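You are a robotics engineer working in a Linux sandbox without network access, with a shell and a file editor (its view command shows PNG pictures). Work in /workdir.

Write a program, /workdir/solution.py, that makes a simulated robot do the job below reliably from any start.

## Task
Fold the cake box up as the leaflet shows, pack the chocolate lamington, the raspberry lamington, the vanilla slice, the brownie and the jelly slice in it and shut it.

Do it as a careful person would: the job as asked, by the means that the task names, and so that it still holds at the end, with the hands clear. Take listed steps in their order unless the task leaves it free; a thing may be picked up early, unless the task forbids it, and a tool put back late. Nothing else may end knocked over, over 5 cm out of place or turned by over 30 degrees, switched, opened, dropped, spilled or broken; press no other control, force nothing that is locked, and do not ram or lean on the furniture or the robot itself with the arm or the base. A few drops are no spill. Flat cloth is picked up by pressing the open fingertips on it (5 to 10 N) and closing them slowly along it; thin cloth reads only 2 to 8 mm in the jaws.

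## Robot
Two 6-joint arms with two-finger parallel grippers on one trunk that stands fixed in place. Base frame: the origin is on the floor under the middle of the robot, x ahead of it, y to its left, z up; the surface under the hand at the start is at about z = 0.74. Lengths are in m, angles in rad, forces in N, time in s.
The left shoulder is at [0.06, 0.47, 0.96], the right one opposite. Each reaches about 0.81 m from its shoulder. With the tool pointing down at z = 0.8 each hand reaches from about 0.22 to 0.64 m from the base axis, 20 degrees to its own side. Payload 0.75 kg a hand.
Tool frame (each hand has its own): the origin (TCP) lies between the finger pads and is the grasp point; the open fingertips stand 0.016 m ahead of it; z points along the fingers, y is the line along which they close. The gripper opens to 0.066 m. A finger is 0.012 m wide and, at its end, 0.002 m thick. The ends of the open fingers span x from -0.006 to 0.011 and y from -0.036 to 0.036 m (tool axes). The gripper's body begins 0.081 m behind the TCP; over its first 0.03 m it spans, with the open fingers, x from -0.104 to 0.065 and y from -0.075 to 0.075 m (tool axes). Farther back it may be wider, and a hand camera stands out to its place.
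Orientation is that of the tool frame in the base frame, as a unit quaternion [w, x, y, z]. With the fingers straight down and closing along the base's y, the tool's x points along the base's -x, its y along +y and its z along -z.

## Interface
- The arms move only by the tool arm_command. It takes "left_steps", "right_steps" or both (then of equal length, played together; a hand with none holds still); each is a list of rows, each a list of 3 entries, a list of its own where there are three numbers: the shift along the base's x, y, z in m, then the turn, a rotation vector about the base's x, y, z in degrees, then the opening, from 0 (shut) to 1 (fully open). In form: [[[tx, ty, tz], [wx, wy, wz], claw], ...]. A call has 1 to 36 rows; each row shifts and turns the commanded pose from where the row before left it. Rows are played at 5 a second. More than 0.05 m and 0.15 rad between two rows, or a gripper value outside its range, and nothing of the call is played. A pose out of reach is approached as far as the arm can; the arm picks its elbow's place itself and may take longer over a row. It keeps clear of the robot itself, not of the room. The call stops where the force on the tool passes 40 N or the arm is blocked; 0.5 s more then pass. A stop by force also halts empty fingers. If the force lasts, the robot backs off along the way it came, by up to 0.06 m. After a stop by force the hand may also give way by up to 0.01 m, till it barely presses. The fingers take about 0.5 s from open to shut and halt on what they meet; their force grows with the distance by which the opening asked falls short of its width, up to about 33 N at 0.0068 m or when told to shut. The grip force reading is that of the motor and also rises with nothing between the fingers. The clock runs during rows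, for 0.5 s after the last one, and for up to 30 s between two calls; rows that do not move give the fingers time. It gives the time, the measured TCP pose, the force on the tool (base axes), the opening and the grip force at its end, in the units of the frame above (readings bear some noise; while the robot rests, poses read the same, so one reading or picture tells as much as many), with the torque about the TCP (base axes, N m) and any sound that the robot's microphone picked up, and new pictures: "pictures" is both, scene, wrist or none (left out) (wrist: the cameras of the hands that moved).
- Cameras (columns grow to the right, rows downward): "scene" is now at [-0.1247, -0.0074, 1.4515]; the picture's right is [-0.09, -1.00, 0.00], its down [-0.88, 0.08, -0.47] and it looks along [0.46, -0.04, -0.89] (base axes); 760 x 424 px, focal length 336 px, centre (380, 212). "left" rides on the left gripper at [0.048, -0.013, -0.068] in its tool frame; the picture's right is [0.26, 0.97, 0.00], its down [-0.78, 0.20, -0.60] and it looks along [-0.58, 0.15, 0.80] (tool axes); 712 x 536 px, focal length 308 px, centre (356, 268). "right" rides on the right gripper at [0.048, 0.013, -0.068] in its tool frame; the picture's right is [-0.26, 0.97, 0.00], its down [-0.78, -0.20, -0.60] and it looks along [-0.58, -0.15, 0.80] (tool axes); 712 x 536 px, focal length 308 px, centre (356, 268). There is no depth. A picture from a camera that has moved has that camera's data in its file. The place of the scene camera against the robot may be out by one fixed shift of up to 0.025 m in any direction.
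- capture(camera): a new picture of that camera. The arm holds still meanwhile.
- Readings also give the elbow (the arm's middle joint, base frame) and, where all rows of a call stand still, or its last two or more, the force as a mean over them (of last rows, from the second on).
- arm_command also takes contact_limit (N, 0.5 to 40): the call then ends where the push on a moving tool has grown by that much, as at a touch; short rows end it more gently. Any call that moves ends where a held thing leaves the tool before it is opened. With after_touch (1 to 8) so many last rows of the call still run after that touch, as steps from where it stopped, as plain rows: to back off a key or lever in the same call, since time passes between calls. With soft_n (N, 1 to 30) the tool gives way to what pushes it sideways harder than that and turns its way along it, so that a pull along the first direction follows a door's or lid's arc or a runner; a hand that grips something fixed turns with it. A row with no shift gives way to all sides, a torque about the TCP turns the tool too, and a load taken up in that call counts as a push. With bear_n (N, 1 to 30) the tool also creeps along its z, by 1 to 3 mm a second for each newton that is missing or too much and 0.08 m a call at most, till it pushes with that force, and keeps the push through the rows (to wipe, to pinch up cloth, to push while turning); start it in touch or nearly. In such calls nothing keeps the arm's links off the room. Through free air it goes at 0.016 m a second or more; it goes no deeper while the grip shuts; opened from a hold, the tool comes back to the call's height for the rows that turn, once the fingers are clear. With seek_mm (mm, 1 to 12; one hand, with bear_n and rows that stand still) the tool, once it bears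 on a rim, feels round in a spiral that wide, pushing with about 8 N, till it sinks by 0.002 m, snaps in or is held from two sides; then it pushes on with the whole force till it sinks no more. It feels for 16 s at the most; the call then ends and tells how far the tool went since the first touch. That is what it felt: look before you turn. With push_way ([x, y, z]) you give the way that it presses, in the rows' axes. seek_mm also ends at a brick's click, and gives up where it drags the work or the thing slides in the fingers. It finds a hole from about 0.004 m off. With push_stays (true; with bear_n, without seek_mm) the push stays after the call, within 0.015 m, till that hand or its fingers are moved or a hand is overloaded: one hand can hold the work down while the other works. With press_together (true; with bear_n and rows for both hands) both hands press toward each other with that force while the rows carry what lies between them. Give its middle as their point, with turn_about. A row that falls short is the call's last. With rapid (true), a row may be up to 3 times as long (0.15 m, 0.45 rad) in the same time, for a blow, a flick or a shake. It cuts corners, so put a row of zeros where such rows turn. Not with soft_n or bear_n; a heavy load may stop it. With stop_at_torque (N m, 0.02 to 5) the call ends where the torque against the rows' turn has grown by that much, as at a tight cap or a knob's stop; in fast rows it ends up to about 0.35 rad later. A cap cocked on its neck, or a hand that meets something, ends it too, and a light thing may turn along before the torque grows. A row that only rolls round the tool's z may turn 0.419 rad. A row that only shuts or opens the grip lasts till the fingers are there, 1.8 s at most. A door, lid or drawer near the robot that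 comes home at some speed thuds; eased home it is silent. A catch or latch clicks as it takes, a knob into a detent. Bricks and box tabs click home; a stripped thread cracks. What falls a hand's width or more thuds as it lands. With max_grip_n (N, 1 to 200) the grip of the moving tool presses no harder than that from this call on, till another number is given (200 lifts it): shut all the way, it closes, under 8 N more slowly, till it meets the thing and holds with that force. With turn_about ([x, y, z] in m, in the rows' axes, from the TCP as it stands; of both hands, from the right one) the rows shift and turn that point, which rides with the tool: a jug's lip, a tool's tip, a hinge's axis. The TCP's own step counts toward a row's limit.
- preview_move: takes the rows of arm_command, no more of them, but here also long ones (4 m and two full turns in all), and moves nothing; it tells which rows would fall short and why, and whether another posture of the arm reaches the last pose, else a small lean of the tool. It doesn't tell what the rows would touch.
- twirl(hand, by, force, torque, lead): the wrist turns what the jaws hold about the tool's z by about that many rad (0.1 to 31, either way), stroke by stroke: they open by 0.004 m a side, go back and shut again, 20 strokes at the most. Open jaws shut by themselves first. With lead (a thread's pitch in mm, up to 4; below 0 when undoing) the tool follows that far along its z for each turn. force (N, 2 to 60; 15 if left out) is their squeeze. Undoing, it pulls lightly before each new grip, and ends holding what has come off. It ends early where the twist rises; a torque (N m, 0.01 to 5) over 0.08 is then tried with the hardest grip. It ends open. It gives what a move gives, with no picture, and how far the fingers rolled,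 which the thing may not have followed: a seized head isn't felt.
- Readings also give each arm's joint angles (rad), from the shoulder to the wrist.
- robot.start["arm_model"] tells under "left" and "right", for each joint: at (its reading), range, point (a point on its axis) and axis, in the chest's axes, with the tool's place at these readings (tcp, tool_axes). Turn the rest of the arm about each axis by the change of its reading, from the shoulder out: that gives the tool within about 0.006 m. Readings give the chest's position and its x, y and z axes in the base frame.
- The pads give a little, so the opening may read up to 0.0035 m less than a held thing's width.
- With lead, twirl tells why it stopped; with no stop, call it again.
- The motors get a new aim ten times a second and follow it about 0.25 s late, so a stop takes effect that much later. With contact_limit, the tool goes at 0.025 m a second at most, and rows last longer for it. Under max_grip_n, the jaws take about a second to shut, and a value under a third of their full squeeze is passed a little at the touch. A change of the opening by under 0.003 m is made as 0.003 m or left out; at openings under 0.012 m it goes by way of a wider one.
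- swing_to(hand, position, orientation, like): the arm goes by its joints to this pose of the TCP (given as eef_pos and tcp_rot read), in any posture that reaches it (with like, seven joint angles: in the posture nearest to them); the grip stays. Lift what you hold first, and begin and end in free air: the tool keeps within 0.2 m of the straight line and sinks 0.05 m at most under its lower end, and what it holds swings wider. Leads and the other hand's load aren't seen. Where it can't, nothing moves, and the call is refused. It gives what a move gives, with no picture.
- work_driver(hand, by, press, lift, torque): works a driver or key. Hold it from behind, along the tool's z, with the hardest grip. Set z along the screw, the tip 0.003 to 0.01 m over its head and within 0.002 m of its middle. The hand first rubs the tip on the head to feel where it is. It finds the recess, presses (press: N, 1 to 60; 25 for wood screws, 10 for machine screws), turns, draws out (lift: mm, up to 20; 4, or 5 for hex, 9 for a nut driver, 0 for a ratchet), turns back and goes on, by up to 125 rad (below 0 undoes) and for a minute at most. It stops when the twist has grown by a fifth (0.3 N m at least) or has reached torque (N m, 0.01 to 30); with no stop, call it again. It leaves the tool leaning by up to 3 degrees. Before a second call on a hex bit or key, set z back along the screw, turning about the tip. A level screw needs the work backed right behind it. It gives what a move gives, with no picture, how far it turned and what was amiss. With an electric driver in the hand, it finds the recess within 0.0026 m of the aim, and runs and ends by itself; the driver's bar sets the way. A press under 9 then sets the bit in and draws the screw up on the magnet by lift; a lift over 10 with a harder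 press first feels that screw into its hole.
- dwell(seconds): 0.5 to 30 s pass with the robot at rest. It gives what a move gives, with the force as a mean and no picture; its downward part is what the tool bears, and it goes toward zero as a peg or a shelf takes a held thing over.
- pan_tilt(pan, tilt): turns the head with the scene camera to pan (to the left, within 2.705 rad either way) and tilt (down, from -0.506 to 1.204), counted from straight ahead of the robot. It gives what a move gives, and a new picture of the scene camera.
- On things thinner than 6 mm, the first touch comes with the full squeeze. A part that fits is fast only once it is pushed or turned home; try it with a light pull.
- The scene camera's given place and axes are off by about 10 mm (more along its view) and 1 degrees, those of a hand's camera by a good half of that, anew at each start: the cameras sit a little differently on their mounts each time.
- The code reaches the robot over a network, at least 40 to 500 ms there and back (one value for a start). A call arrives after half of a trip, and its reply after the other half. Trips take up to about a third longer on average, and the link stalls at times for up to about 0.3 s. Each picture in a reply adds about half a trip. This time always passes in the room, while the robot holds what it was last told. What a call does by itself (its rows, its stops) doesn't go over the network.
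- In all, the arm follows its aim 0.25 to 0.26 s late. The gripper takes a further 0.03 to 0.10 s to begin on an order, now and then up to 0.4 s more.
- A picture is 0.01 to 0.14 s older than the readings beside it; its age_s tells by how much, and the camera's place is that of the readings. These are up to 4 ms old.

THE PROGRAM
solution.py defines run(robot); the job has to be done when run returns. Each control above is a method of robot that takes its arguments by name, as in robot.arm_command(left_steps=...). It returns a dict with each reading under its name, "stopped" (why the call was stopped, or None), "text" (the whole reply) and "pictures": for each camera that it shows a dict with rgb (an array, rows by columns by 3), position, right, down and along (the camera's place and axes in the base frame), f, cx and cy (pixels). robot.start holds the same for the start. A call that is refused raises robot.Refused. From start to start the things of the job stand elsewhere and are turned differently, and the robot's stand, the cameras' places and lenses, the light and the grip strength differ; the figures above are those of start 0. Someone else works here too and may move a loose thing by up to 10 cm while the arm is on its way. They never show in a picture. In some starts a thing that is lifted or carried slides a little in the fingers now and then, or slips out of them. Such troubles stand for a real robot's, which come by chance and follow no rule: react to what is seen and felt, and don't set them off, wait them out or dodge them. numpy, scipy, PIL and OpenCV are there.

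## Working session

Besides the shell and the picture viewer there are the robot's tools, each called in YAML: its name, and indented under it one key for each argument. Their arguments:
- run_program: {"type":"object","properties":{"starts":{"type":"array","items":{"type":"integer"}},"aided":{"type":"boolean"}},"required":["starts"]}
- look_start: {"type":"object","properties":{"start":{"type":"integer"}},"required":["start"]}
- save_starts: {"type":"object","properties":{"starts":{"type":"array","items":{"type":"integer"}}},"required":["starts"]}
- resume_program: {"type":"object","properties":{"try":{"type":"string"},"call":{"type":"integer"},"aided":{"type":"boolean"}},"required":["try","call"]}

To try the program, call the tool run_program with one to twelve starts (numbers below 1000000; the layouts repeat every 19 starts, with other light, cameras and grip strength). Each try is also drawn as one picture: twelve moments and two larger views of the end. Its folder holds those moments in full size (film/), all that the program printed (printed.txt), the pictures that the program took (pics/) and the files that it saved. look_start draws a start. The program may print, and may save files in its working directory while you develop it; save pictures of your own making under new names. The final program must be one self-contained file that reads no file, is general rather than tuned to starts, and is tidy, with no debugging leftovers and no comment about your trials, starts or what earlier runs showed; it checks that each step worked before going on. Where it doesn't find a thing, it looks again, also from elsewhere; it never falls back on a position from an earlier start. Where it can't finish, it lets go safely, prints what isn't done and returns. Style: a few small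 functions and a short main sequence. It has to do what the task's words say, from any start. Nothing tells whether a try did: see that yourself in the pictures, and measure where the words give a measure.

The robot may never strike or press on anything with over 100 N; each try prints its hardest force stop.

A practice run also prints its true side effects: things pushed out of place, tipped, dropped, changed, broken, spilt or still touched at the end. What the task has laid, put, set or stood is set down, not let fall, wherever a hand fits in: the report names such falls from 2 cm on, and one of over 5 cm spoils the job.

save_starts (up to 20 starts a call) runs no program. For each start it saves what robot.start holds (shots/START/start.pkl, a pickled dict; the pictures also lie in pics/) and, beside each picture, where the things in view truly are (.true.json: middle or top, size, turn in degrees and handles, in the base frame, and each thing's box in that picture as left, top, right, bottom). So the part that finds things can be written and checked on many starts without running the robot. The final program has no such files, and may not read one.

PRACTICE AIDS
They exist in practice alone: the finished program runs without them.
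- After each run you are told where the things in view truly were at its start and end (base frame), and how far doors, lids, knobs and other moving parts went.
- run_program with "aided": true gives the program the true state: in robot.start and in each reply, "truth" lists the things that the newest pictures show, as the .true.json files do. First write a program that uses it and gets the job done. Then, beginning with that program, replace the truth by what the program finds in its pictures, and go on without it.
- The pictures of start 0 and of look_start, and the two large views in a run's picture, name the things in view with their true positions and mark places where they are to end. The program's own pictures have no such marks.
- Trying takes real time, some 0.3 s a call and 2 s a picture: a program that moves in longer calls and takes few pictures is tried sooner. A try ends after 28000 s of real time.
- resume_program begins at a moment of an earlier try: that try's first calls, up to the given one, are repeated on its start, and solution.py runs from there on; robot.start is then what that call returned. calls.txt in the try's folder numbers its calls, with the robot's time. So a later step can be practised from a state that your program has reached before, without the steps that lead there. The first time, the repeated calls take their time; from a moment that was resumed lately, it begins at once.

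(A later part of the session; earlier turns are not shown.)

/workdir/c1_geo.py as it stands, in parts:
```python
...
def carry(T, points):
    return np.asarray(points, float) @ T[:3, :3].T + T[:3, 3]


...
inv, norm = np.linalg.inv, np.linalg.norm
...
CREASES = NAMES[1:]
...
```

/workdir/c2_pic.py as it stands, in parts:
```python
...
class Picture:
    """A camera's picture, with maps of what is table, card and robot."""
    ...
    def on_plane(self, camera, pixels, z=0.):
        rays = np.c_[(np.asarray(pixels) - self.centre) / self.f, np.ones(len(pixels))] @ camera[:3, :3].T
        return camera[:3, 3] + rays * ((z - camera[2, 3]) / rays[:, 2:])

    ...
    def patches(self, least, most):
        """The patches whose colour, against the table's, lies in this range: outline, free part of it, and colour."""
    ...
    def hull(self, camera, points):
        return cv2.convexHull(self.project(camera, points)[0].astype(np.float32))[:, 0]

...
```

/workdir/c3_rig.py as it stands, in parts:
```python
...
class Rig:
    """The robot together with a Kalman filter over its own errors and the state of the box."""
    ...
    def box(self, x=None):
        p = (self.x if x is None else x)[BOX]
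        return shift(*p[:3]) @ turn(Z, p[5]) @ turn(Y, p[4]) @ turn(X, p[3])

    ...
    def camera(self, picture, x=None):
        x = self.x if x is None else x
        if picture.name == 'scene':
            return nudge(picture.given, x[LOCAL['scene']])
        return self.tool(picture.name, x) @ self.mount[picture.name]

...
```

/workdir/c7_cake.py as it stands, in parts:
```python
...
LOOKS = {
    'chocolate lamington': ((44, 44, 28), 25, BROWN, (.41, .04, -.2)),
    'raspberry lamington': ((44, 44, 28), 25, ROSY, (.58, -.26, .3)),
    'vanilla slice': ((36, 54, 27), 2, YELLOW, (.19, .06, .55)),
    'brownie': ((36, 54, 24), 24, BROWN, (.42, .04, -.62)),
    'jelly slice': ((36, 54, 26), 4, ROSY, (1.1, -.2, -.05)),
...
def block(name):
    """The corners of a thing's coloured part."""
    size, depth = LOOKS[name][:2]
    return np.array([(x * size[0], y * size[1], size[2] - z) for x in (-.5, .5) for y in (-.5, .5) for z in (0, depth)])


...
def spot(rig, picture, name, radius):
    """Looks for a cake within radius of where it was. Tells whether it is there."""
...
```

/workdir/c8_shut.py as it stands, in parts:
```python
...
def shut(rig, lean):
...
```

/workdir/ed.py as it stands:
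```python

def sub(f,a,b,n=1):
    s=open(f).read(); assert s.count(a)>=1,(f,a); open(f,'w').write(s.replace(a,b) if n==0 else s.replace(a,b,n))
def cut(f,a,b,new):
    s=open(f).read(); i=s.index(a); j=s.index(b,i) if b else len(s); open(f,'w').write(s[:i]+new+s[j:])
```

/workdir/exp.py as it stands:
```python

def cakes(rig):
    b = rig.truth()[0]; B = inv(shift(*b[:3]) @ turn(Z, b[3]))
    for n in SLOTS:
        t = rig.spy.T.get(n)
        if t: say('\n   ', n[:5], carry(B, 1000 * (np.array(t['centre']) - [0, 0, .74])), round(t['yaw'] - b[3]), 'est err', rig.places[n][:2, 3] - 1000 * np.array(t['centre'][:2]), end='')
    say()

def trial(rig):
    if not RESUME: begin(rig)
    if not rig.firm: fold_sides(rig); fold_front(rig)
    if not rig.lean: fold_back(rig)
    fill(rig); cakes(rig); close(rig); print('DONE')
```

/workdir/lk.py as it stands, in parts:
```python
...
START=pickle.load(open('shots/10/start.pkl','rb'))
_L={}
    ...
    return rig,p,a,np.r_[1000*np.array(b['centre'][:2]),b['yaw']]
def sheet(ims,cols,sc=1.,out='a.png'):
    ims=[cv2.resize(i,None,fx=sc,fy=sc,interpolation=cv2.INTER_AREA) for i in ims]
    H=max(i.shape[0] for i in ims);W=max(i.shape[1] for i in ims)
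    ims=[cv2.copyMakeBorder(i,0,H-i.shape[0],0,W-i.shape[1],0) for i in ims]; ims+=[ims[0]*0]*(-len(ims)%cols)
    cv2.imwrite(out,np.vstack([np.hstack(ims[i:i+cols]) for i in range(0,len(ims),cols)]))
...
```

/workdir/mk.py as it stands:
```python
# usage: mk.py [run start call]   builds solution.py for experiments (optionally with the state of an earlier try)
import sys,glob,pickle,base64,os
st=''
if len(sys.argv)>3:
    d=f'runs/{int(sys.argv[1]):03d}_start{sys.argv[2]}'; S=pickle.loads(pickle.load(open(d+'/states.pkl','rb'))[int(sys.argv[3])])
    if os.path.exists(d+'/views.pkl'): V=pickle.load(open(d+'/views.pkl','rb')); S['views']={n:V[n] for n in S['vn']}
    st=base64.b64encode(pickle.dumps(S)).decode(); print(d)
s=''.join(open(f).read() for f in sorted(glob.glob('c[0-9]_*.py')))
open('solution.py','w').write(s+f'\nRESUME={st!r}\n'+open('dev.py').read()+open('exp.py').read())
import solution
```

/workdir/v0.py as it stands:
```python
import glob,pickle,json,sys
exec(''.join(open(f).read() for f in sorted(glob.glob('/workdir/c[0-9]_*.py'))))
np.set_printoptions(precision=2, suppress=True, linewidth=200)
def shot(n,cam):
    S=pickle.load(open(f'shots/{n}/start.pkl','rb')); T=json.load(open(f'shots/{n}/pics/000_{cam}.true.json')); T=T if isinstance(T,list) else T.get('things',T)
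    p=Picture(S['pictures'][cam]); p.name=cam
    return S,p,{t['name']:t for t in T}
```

```bash
cd /workdir; python3 - <<'E'
from ed import *
cut('lk.py','_L={}','def sheet','''_L={}
def looks(run,st):
    if (run,st) not in _L:
        d=f'runs/{run:03d}_start{st}/'; am,L=pickle.load(open(d+'looks.pkl','rb'))
        fs=sorted([f for f in glob.glob(d+'pics/*.png') if '/000_' not in f],key=lambda f:int(f.split('/')[-1].split('_')[0])); i=0
        for l in L:
            pos=np.array(l['now']['pictures'][l['camera']]['position'])
            while i<len(fs) and not(fs[i].endswith(l['camera']+'.png') and norm(np.array(json.load(open(fs[i][:-3]+'json'))['position'])-pos)<1e-3): i+=1
            l['file']=fs[i] if i<len(fs) else None; i+=1
        _L[run,st]=am,L,pickle.load(open(d+'states.pkl','rb'))
    return _L[run,st]
def load(run,st,n):
    am,L,S=looks(run,st); l=[l for l in L if l['n']==n][0]; s=pickle.loads(S[n-1])['state']
    class R: start={**START,**l['now'],'arm_model':am,'chest position':pickle.loads(S[n-1])['now']['chest position']}
    rig=Rig(R); rig.x,rig.P,rig.mount,rig.places,rig.firm=l['x'].copy(),l['P'].copy(),l['mount'],s['places'],s['firm']
    raw=cv2.imread(l['file'])[...,::-1]; p=Picture({**l['now']['pictures'][l['camera']],'rgb':raw}); p.name=l['camera']; p.raw=raw; rig.T=l['T']
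    a=np.array([l['T'].get('cake box '+c,{'now':0})['now'] for c in CREASES]); b=l['T']['cake box']
    return rig,p,a,np.r_[1000*np.array(b['centre'][:2]),b['yaw']]
''')
E
cat > v6.py <<'E'
exec(open('lk.py').read())
import re
ims=[]
for st in map(int,sys.argv[2:]):
    run=int(sys.argv[1]); log=open(f'runs/{run:03d}_start{st}/log.txt').read()
    steps=[(int(n),nm) for nm,n in re.findall(r"STEP pack \('(.*?)',\) (\d+)",log)]; end=int((re.findall(r'STEP shut.* (\d+)',log) or [9999])[0])
    for l in looks(run,st)[1]:
        n=l['n']
        if n<=steps[0][0] or n>end or l['camera']=='scene' or glob.glob(f'runs/{run:03d}_start{st}/see_{n:03d}*'): continue
        name=[nm for k,nm in steps if k<n][-1]; rig,p,a,b=load(run,st,n); old=rig.places[name]
        ok=spot(rig,p,name,40); t=1000*np.array(rig.T[name]['centre'][:2]); e=rig.places[name][:2,3]-t-(rig.box()[:2,3]-b[:2])
        if not ok or norm(e)>7:
            cam=rig.camera(p); sh=[]
            for o,f,c in p.patches(*LOOKS[name][2]):
                x,y,_=p.on_plane(cam,o,old[2,3]+15).mean(0)
                if norm([x,y]-t)<50: sh.append(round(cv2.contourArea(o)/cv2.contourArea(p.hull(cam,carry(old,block(name)))),2))
            print(st,n,name[:5],ok,e.round(),'guess off',(old[:2,3]-t).round(),sh)
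            im=np.ascontiguousarray(p.raw[...,::-1]); cv2.drawContours(im,[o[:,None] for o,_,_ in p.patches(*LOOKS[name][2])],-1,(255,255,0),2); cv2.putText(im,f'{st} {n} {name[:5]}',(4,30),0,1,(0,255,255),2); ims.append(im)
sheet(ims[:12],4,.45)
E
python3 v6.py 60 1 10 15
```

```text
1 692 choco True [5. 6.] guess off [-10.   4.] [0.86]
1 695 choco True [6. 6.] guess off [-3.  5.] [0.82]
1 723 raspb True [6. 8.] guess off [-13.   5.] [0.68]
1 726 raspb True [9. 3.] guess off [-2.  8.] [0.0, 0.0, 0.0, 0.69]
1 732 raspb True [6. 5.] guess off [-14.   5.] [0.82]
1 736 raspb True [7. 5.] guess off [-2.  5.] [0.91]
1 765 vanil True [-4. -8.] guess off [-10.   4.] [0.77]
1 770 vanil True [-4. -9.] guess off [-9. -1.] [0.77]
1 791 vanil True [  8. -12.] guess off [-8. -2.] [0.4]
1 794 vanil True [  6. -16.] guess off [  0. -12.] [0.43]
1 799 vanil False [  6. -16.] guess off [ -2. -15.] []
1 806 brown True [6. 5.] guess off [-11.   3.] [0.91]
1 895 jelly True [-3. 13.] guess off [-2. -1.] [0.02, 0.47]
1 899 jelly True [ -0. -15.] guess off [-4. 15.] [0.15, 0.45]
10 537 choco True [-1. 23.] guess off [ 3. -3.] [0.0, 0.01, 0.0, 0.86]
10 545 choco True [411.  65.] guess off [381.  76.] []
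10 552 choco False [424.  78.] guess off [426.  78.] []
10 556 choco False [428. -81.] guess off [431. -82.] []
10 559 choco False [428. -81.] guess off [431. -82.] []
15 528 choco True [7. 2.] guess off [4. 1.] [0.76, 0.01]
15 569 vanil True [ 3. -6.] guess off [ 1. -7.] [0.88]
15 593 brown True [ 1. -9.] guess off [-4.  1.] [1.05]
15 598 brown True [  1. -10.] guess off [ -3. -11.] [0.9]
```

View /workdir/a.png

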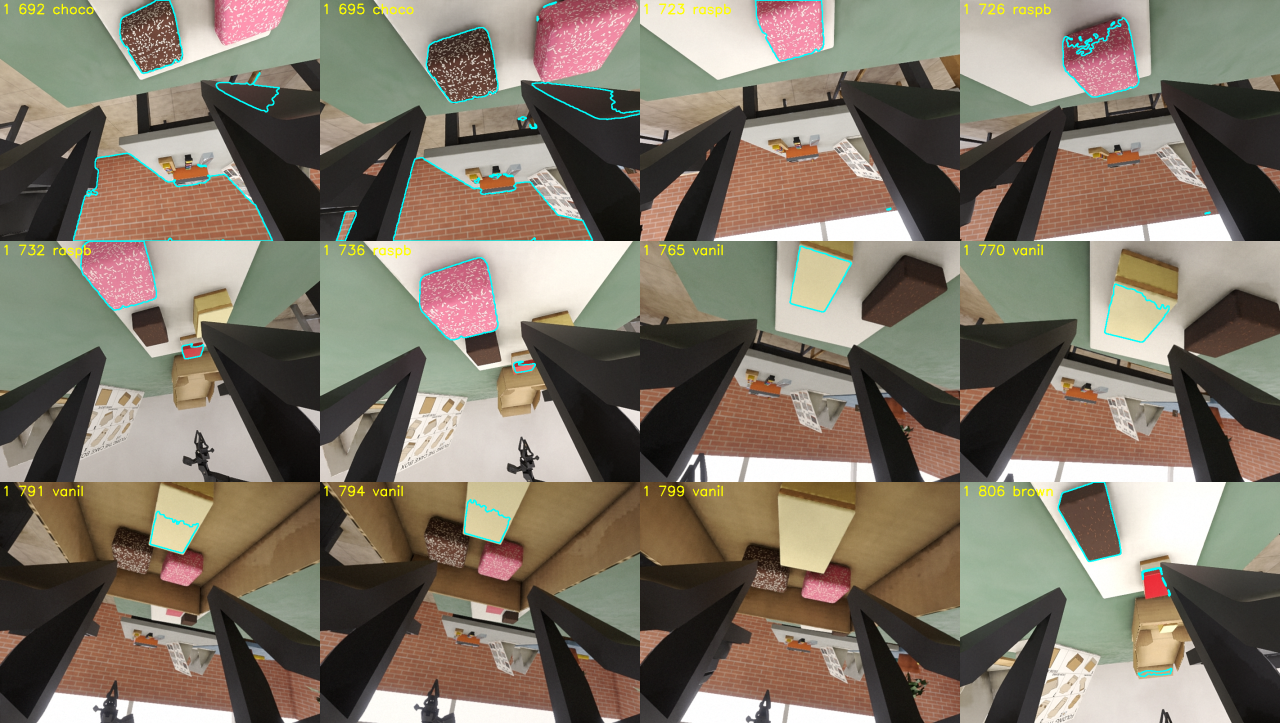

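```bash
cd /workdir; wc -l c[0-9]_*.py dev.py exp.py mk.py ed.py; cat c1_geo.py c2_pic.py
```

```text
  149 c1_geo.py
  181 c2_pic.py
  426 c3_rig.py
  158 c3_room.py
  164 c4_fold.py
  155 c5_front.py
   80 c6_lid.py
  239 c7_cake.py
  123 c8_shut.py
   88 c9_main.py
  101 dev.py
   13 exp.py
   10 mk.py
    5 ed.py
 1892 total
"""Folds the cake box, packs the five cakes and shuts the lid.

Lengths are in mm and angles in degrees. World: the robot's base axes, with z = 0 on the table.
Box frame: origin under the middle of the base, x toward the right side, y toward the lid.
"""
from itertools import combinations, product

import cv2
import numpy as np
from scipy.ndimage import map_coordinates
from scipy.optimize import least_squares
from scipy.spatial.transform import Rotation

TABLE_Z = 0.74
X, Y, Z = np.eye(3)


class Failed(Exception):
    """A step that did not work, even when tried again."""


class Astray(Exception):
    """The box is not as it was thought to be."""


# ---------------------------------------------------------------- geometry

def pose(R=np.eye(3), p=(0, 0, 0)):
    T = np.eye(4)
    T[:3, :3], T[:3, 3] = R, p
    return T


def shift(x=0., y=0., z=0.):
    return pose(p=(x, y, z))


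def turn(axis, degrees=1., about=(0, 0, 0)):
    R = cv2.Rodrigues(np.radians(degrees) * np.asarray(axis, float))[0]
    return pose(R, about - R @ about)


def carry(T, points):
    return np.asarray(points, float) @ T[:3, :3].T + T[:3, 3]


def gap(A, B):
    """Shift and turn (rotation vector) that lead from pose A to pose B."""
    return np.r_[B[:3, 3] - A[:3, 3], Rotation.from_matrix(B[:3, :3] @ A[:3, :3].T).as_rotvec(degrees=True)]


def nudge(T, d):
    """Pose T shifted by d[:3] and turned by d[3:] about its own origin."""
    return shift(*d[:3]) @ turn(d[3:], about=T[:3, 3]) @ T


def sin(degrees):
    return np.sin(np.radians(degrees))


def cos(degrees):
    return np.cos(np.radians(degrees))


def heading(v):
    return np.degrees(np.arctan2(v[1], v[0]))


inv, norm = np.linalg.inv, np.linalg.norm
DOWN = turn(Y, 180)
TIPS = shift(4, 0, 16)      # from the TCP to the point between the fingertips


# ---------------------------------------------------------------- the card blank

def rectangle(x0, x1, y0, y1):
    return [(x0, y0), (x1, y0), (x1, y1), (x0, y1)]


def mirrored(outline, sx=-1, sy=1):
    return [(sx * x, sy * y) for x, y in outline][::sx * sy]


SIDE = rectangle(91.5, 144.5, -93, 93)
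EAR = [(94, -93), (94, -152), (131, -152), (143, -134), (143, -93)]
WING = [(87, 153), (97, 157), (108, 166), (119, 182), (129, 204), (129, 310), (87, 327)]
INNER = [(32, -205.7), (34, -208.7), (66, -208.7), (68, -205.7), (86.5, -205.7), (88.5, -156.5)]
# panel: (parent, a point of its crease, the way it sticks out, outline), all as the blank lies flat
PANELS = {
    'base': (None, (0, 0), 0, rectangle(-91.5, 91.5, -96.5, 96.5)),
    'right side': ('base', (91.5, 0), 0, SIDE),
    'left side': ('base', (-91.5, 0), 180, mirrored(SIDE)),
    'right front ear': ('right side', (118.5, -93), -90, EAR),
    'left front ear': ('left side', (-118.5, -93), -90, mirrored(EAR)),
    'right back ear': ('right side', (118.5, 93), 90, mirrored(EAR, 1, -1)),
    'left back ear': ('left side', (-118.5, 93), 90, mirrored(EAR, -1, -1)),
    'front wall': ('base', (0, -96.5), -90, rectangle(-91.5, 91.5, -149.5, -96.5)),
    'wall top': ('front wall', (0, -149.5), -90, rectangle(-88.5, 88.5, -156.5, -149.5)),
    'inner wall': ('wall top', (0, -156.5), -90, INNER + mirrored(INNER)),
    'back wall': ('base', (0, 96.5), 90, rectangle(-91.5, 91.5, 96.5, 150)),
    'lid': ('back wall', (0, 150), 90, rectangle(-87, 87, 150, 333)),
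    'lid flap': ('lid', (0, 333), 90, [(78, 333), (67, 377), (-67, 377), (-78, 333)]),
    'right lid wing': ('lid', (87, 257), 0, WING),
    'left lid wing': ('lid', (-87, 257), 180, mirrored(WING)),
}
NAMES = list(PANELS)
CREASES = NAMES[1:]


def flat_hinge(name):
    """Frame on a crease of the flat blank: x out along the panel, z up."""
    _, point, way, _ = PANELS[name]
    return shift(*point) @ turn(Z, way)


def panel_frames(box, angles):
    """For each panel, the pose that takes its flat outline (mid-thickness at z = 0) into the world."""
    frames = {'base': box @ shift(z=1.5)}
    for name, angle in zip(CREASES, angles):
        H = flat_hinge(name)
        frames[name] = frames[PANELS[name][0]] @ turn(H[:3, 1], -angle, H[:3, 3])
    return frames


def hangs_on(name, crease):
    return name is not None and (name == crease or hangs_on(PANELS[name][0], crease))


def edge_samples(step=5):
    """Points along the edges of all panels, on both faces and between them: panel number, place, direction."""
    rows = []
    for i, name in enumerate(NAMES):
        P = np.array(PANELS[name][3], float)
        for a, b in zip(P, np.roll(P, -1, 0)):
            n = int(norm(b - a) // step)
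            rows += [(i, *(a + (j + .5) / n * (b - a)), z, *(b - a) / norm(b - a), 0)
                     for j in range(n) for z in (-1.5, 0, 1.5)]
    rows = np.array(rows)
    return rows[:, 0].astype(int), rows[:, 1:4], rows[:, 4:]


EDGE_PANEL, EDGE_POINT, EDGE_WAY = edge_samples()
PANEL_MASKS = [cv2.fillPoly(np.zeros((800, 800), np.uint8), [np.round(PANELS[name][3]).astype(np.int32) + 400], 1) for name in NAMES]
MOVES_WITH = np.array([[hangs_on(name, crease) for crease in CREASES] for name in NAMES])


def set_after(angle, hold=0.):
    """Where a crease comes to rest after it was bent to this angle and held for so many seconds."""
    return np.maximum(0., (.6 + .003 * hold) * (angle - 15))

# ---------------------------------------------------------------- pictures

class Picture:
    """A camera's picture, with maps of what is table, card and robot."""

    def __init__(self, data):
        self.f, self.centre = data['f'], np.array([data['cx'], data['cy']]) - .5
        axes = Rotation.from_matrix(np.c_[data['right'], data['down'], data['along']]).as_matrix()
        self.given = pose(axes, 1000 * (np.array(data['position']) - TABLE_Z * Z))
        self.rgb = cv2.GaussianBlur(data['rgb'].astype(np.float32), (0, 0), .7) + 1
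        self.grey = self.rgb.mean(2)
        self.red, self.warm = (np.log(self.rgb[..., i] / self.rgb[..., i + 1]) for i in (0, 1))
        table = (self.red < -.06) & (self.warm > 0) & (self.grey > 50)
        card = (abs(self.red - .19) < .16) & (abs(self.warm - .33) < .18) & (self.grey > 80)
        green, brown, self.light = (np.median(image[where]) if where.sum() > 300 else usual for image, where, usual in
                                    ((self.red, table, -.17), (self.red, card, .13), (self.grey, card, 150)))
        colour = np.dstack([self.red, self.warm, np.log(self.grey)])
        self.colour = colour - (np.median(colour[table], 0) if table.sum() > 300 else (-.15, .14, 4.8))
        dim = self.grey < .42 * self.light
        self.near = len(dim) > 500          # a hand's camera
        self.dark = cv2.dilate(opened(dim, 15 if self.near else 5).astype(np.uint8), np.ones((5, 5))) > 0
        self.card = np.clip(2 * (self.red - green) / (brown - green) - 1, -1, 1)      # 1 card, -1 table, 0 neither
        self.card[(self.card > 0) & (self.colour[..., 1] < .01)] = 0
        self.card[dim] = .7
        self.card[self.dark] = 0
        slope = np.hypot(*np.gradient(np.log(self.grey)))
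        self.on_card = cv2.erode(cv2.blur(self.card, (3, 3)), np.ones((7, 7) if self.near else (3, 3))) > .3
        self.busy = cv2.GaussianBlur(np.tanh(slope / .06), (0, 0), 1.5 if self.near else .6) * self.on_card

    def project(self, camera, points):
        d = (points - camera[:3, 3]) @ camera[:3, :3]
        return self.centre + self.f * d[..., :2] / np.maximum(d[..., 2:], 1), d[..., 2]

    def on_plane(self, camera, pixels, z=0.):
        rays = np.c_[(np.asarray(pixels) - self.centre) / self.f, np.ones(len(pixels))] @ camera[:3, :3].T
        return camera[:3, 3] + rays * ((z - camera[2, 3]) / rays[:, 2:])

    def fill(self, mask, camera, corners, value=1):
        """Draws a flat polygon, cut off where it passes behind the camera."""
        depth, kept = (corners - camera[:3, 3]) @ camera[:3, 2] - 15, []
        for i in range(len(corners)):
            if (depth[i - 1] > 0) != (depth[i] > 0):
                kept.append(corners[i] + (corners[i - 1] - corners[i]) * depth[i] / (depth[i] - depth[i - 1]))
            if depth[i] > 0:
                kept.append(corners[i])
        if kept:
            cv2.fillPoly(mask, [np.round(16 * self.project(camera, np.array(kept))[0]).astype(np.int32)], value, shift=4)

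    def silhouette(self, camera, frames):
        mask = np.zeros(self.grey.shape, np.uint8)
        for name, T in frames.items():
            outline = np.array(PANELS[name][3], float)
            for z in (-1.5, 0, 1.5):
                self.fill(mask, camera, carry(T, np.c_[outline, np.full(len(outline), z)]))
        return mask

    def depth(self, camera, frames, pixels):
        """How far from the camera the model's nearest panel lies at these pixels."""
        rays, nearest = np.c_[(pixels - self.centre) / self.f, np.ones(len(pixels))], np.full(len(pixels), np.inf)
        for name, mask in zip(NAMES, PANEL_MASKS):
            C = inv(frames[name]) @ camera
            way = rays @ C[:3, :3].T
            t = -C[2, 3] / (way[:, 2] + 1e-9)
            u, v = np.clip(C[:2, 3] + t[:, None] * way[:, :2] + 400.5, 0, 799).astype(int).T
            nearest = np.where((mask[v, u] > 0) & (t > 15), np.minimum(nearest, t), nearest)
        return nearest

    def edge_points(self, camera, frames):
        """The model's edge points that show: panel, place, pixel, outward normal, and whether card lies behind them."""
        T = np.array([frames[name] for name in NAMES])[EDGE_PANEL]
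        P = np.einsum('nij,nj->ni', T[:, :3, :3], EDGE_POINT) + T[:, :3, 3]
        uv, depth = self.project(camera, P)
        along = self.project(camera, P + .5 * np.einsum('nij,nj->ni', T[:, :3, :3], EDGE_WAY))[0] - uv
        n = along[:, ::-1] * [1, -1] / (norm(along, axis=1)[:, None] + 1e-9)
        mask = self.silhouette(camera, frames)
        ahead, behind = (sample(mask, uv + k * n, 0) for k in (1.2, -1.2))
        n[ahead > behind] *= -1
        within = (depth > 20) & (uv > 3).all(1) & (uv < np.array(mask.shape[::-1]) - 4).all(1)
        outer = within & (EDGE_POINT[:, 2] != 0) & (ahead != behind) & (sample(mask, uv + 4 * n, 0) == 0)
        inner = within & (EDGE_POINT[:, 2] == 0) & (sample(self.on_card, uv, 0) > 0)
        step = n[inner] * (1 + 2.5 * self.f / depth[inner, None])
        here, *sides = (self.depth(camera, frames, uv[inner] + k * step) - depth[inner] for k in (0, 1, -1))
        inner[inner] = (here > -4) & (np.max(sides, 0) > 12) & (np.max(sides, 0) < 500)
        keep = outer | inner
        return EDGE_PANEL[keep], P[keep], uv[keep], n[keep], inner[keep]

    def find_seams(self, uv, n, reach):
        """How far along n an edge of card shows against other card, and whether one does."""
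        s = np.arange(-reach - 1, reach + 1.5, .5)
        busy = sample(self.busy, uv[:, None] + s[:, None] * n[:, None])
        best = (busy * (1 - .3 * abs(s) / reach)).argmax(1)
        peak = np.maximum(0, busy - .7 * busy[np.arange(len(uv)), best, None]) * (abs(s - s[best, None]) < 5)
        return peak @ s / (peak.sum(1) + 1e-9), (busy.max(1) > .3) & (abs(s[best]) <= reach)

    def find_edges(self, uv, n, reach):
        """How far along n the card really ends, and whether such an edge shows at all."""
        w = max(3, reach // 4)
        s = np.arange(-reach - w, reach + w + 1)
        sums = np.c_[np.zeros(len(uv)), np.cumsum(sample(self.card, uv[:, None] + s[:, None] * n[:, None]), 1)]
        i = np.arange(w, len(s) - w)
        inside, outside = (sums[:, i] - sums[:, i - w]) / w, (sums[:, i + 1] - sums[:, i + 1 + w]) / w
        clear = np.minimum(inside, outside) > .4
        best = (np.where(clear, inside + outside, -2) - .2 * abs(s[i]) / reach).argmax(1)
        r, k = np.arange(len(uv)), i[best]
        return s[k] + (sums[r, k + 3] - sums[r, k - 2]) / 2, clear[r, best]

    def patches(self, least, most):
        """The patches whose colour, against the table's, lies in this range: outline, free part of it, and colour."""
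        colour = cv2.GaussianBlur(self.colour.astype(np.float32), (0, 0), 1.5 if self.near else .3)
        mask = cv2.medianBlur(((colour > least) & (colour < most)).all(2).astype(np.uint8), 5 if self.near else 3)
        hidden = np.pad((self.dark & (colour[..., 0] < .25))[1:-1, 1:-1], 1, constant_values=1)
        hidden = cv2.dilate(hidden.astype(np.uint8), np.ones((7, 7))) > 0
        for outline in cv2.findContours(mask, cv2.RETR_EXTERNAL, cv2.CHAIN_APPROX_NONE)[0]:
            u, v = outline[:, 0].T
            if (~hidden[v, u]).sum() > 20:
                inside = cv2.fillPoly(np.zeros_like(mask), [outline], 1) > 0
                yield outline[:, 0], outline[~hidden[v, u], 0], np.median(colour[inside], 0)

    def hull(self, camera, points):
        return cv2.convexHull(self.project(camera, points)[0].astype(np.float32))[:, 0]

    def fit_block(self, camera, pixels, corners, guess):
        """The level pose at which a block with these corners has its outline on these pixels."""
        def placed(v):
            return shift(*v[:2]) @ guess @ turn(Z, v[2])

        def misfit(v):
            uv = self.project(camera, carry(placed(v), corners))[0]
            uv = uv[cv2.convexHull(uv.astype(np.float32), returnPoints=False)[:, 0]]
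            n = (np.roll(uv, -1, 0) - uv)[:, ::-1] * [1, -1]
            n /= norm(n, axis=1)[:, None]
            return np.r_[(pixels @ n.T - (n * uv).sum(1)).max(1) + v[3], v[3]]

        fits = [least_squares(misfit, [0, 0, yaw, 1.], loss='soft_l1', max_nfev=25) for yaw in (0, 45, 90, 135)]
        return placed(min(fits, key=lambda fit: fit.cost).x)


def opened(mask, size):
    """The mask without its parts that are narrower than size."""
    return cv2.morphologyEx(mask.astype(np.uint8), cv2.MORPH_OPEN, np.ones((size, size))) > 0


def sample(image, pixels, order=1):
    return map_coordinates(image, [pixels[..., 1], pixels[..., 0]], order=order, mode='nearest')


def finger_edges(width):
    """Points on the fingers' outlines (frame between the fingertips), their direction, and the way into the finger."""
    rows = []
    for s in (1, -1):
        near, far = np.array([4.9, s * width / 2, 0]), np.array([-4.8, s * width / 2, 0])
        outer, up_far, up_near = near + s * 2.45 * Y, np.array([-.352, s * .095, -1]), np.array([.213, s * .4, -1])
        for a, b, inward, n in ((near - 2 * X, far + 2 * X, -Z, 6), (far + 3 * up_far, far + 40 * up_far, X, 10),
                                (outer + 3 * up_near, outer + 22 * up_near, -X, 10)):
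            rows += [(a + u * (b - a), (b - a) / norm(b - a), inward) for u in np.linspace(0, 1, n)]
    return [np.array(column) for column in zip(*rows)]


def camera_mount(picture, given, width):
    """The hand camera's pose against the fingertips, from how the open fingers show in its picture."""
    P, way, inward = finger_edges(width)

    def outline(camera, moved=0):
        uv, along, into = (picture.project(camera, P - moved + .1 * d)[0] for d in (0, way, inward))
        n = (along - uv)[..., ::-1] * [1, -1]
        return uv, -n / norm(n, axis=-1, keepdims=True) * np.sign(((into - uv) * n).sum(-1, keepdims=True))

    grid = np.stack(np.meshgrid(*[np.arange(-18, 19, 2.)] * 3), -1).reshape(-1, 1, 3)
    uv, n = outline(given, grid)
    soft = cv2.GaussianBlur(np.clip(picture.grey, 60, 100), (0, 0), 3)
    d = np.r_[grid[(sample(soft, uv + 6 * n) - sample(soft, uv - 6 * n)).sum(1).argmax(), 0], 0, 0, 0]
    for reach in (10, 4):
        uv, n = outline(nudge(given, d))
        line = uv[:, None] + np.arange(-reach, reach + .1, .25)[:, None] * n[:, None]
        step = sample(picture.grey, line + n[:, None]) - sample(picture.grey, line - n[:, None])
        edge, seen = line[np.arange(len(uv)), step.argmax(1)], step.max(1) > 15
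        d = least_squares(lambda d: np.r_[((outline(nudge(given, d))[0] - edge) * n).sum(1) * seen, d[:3] / 12, d[3:] / .5],
                          d, loss='soft_l1').x
    return nudge(given, d)
```

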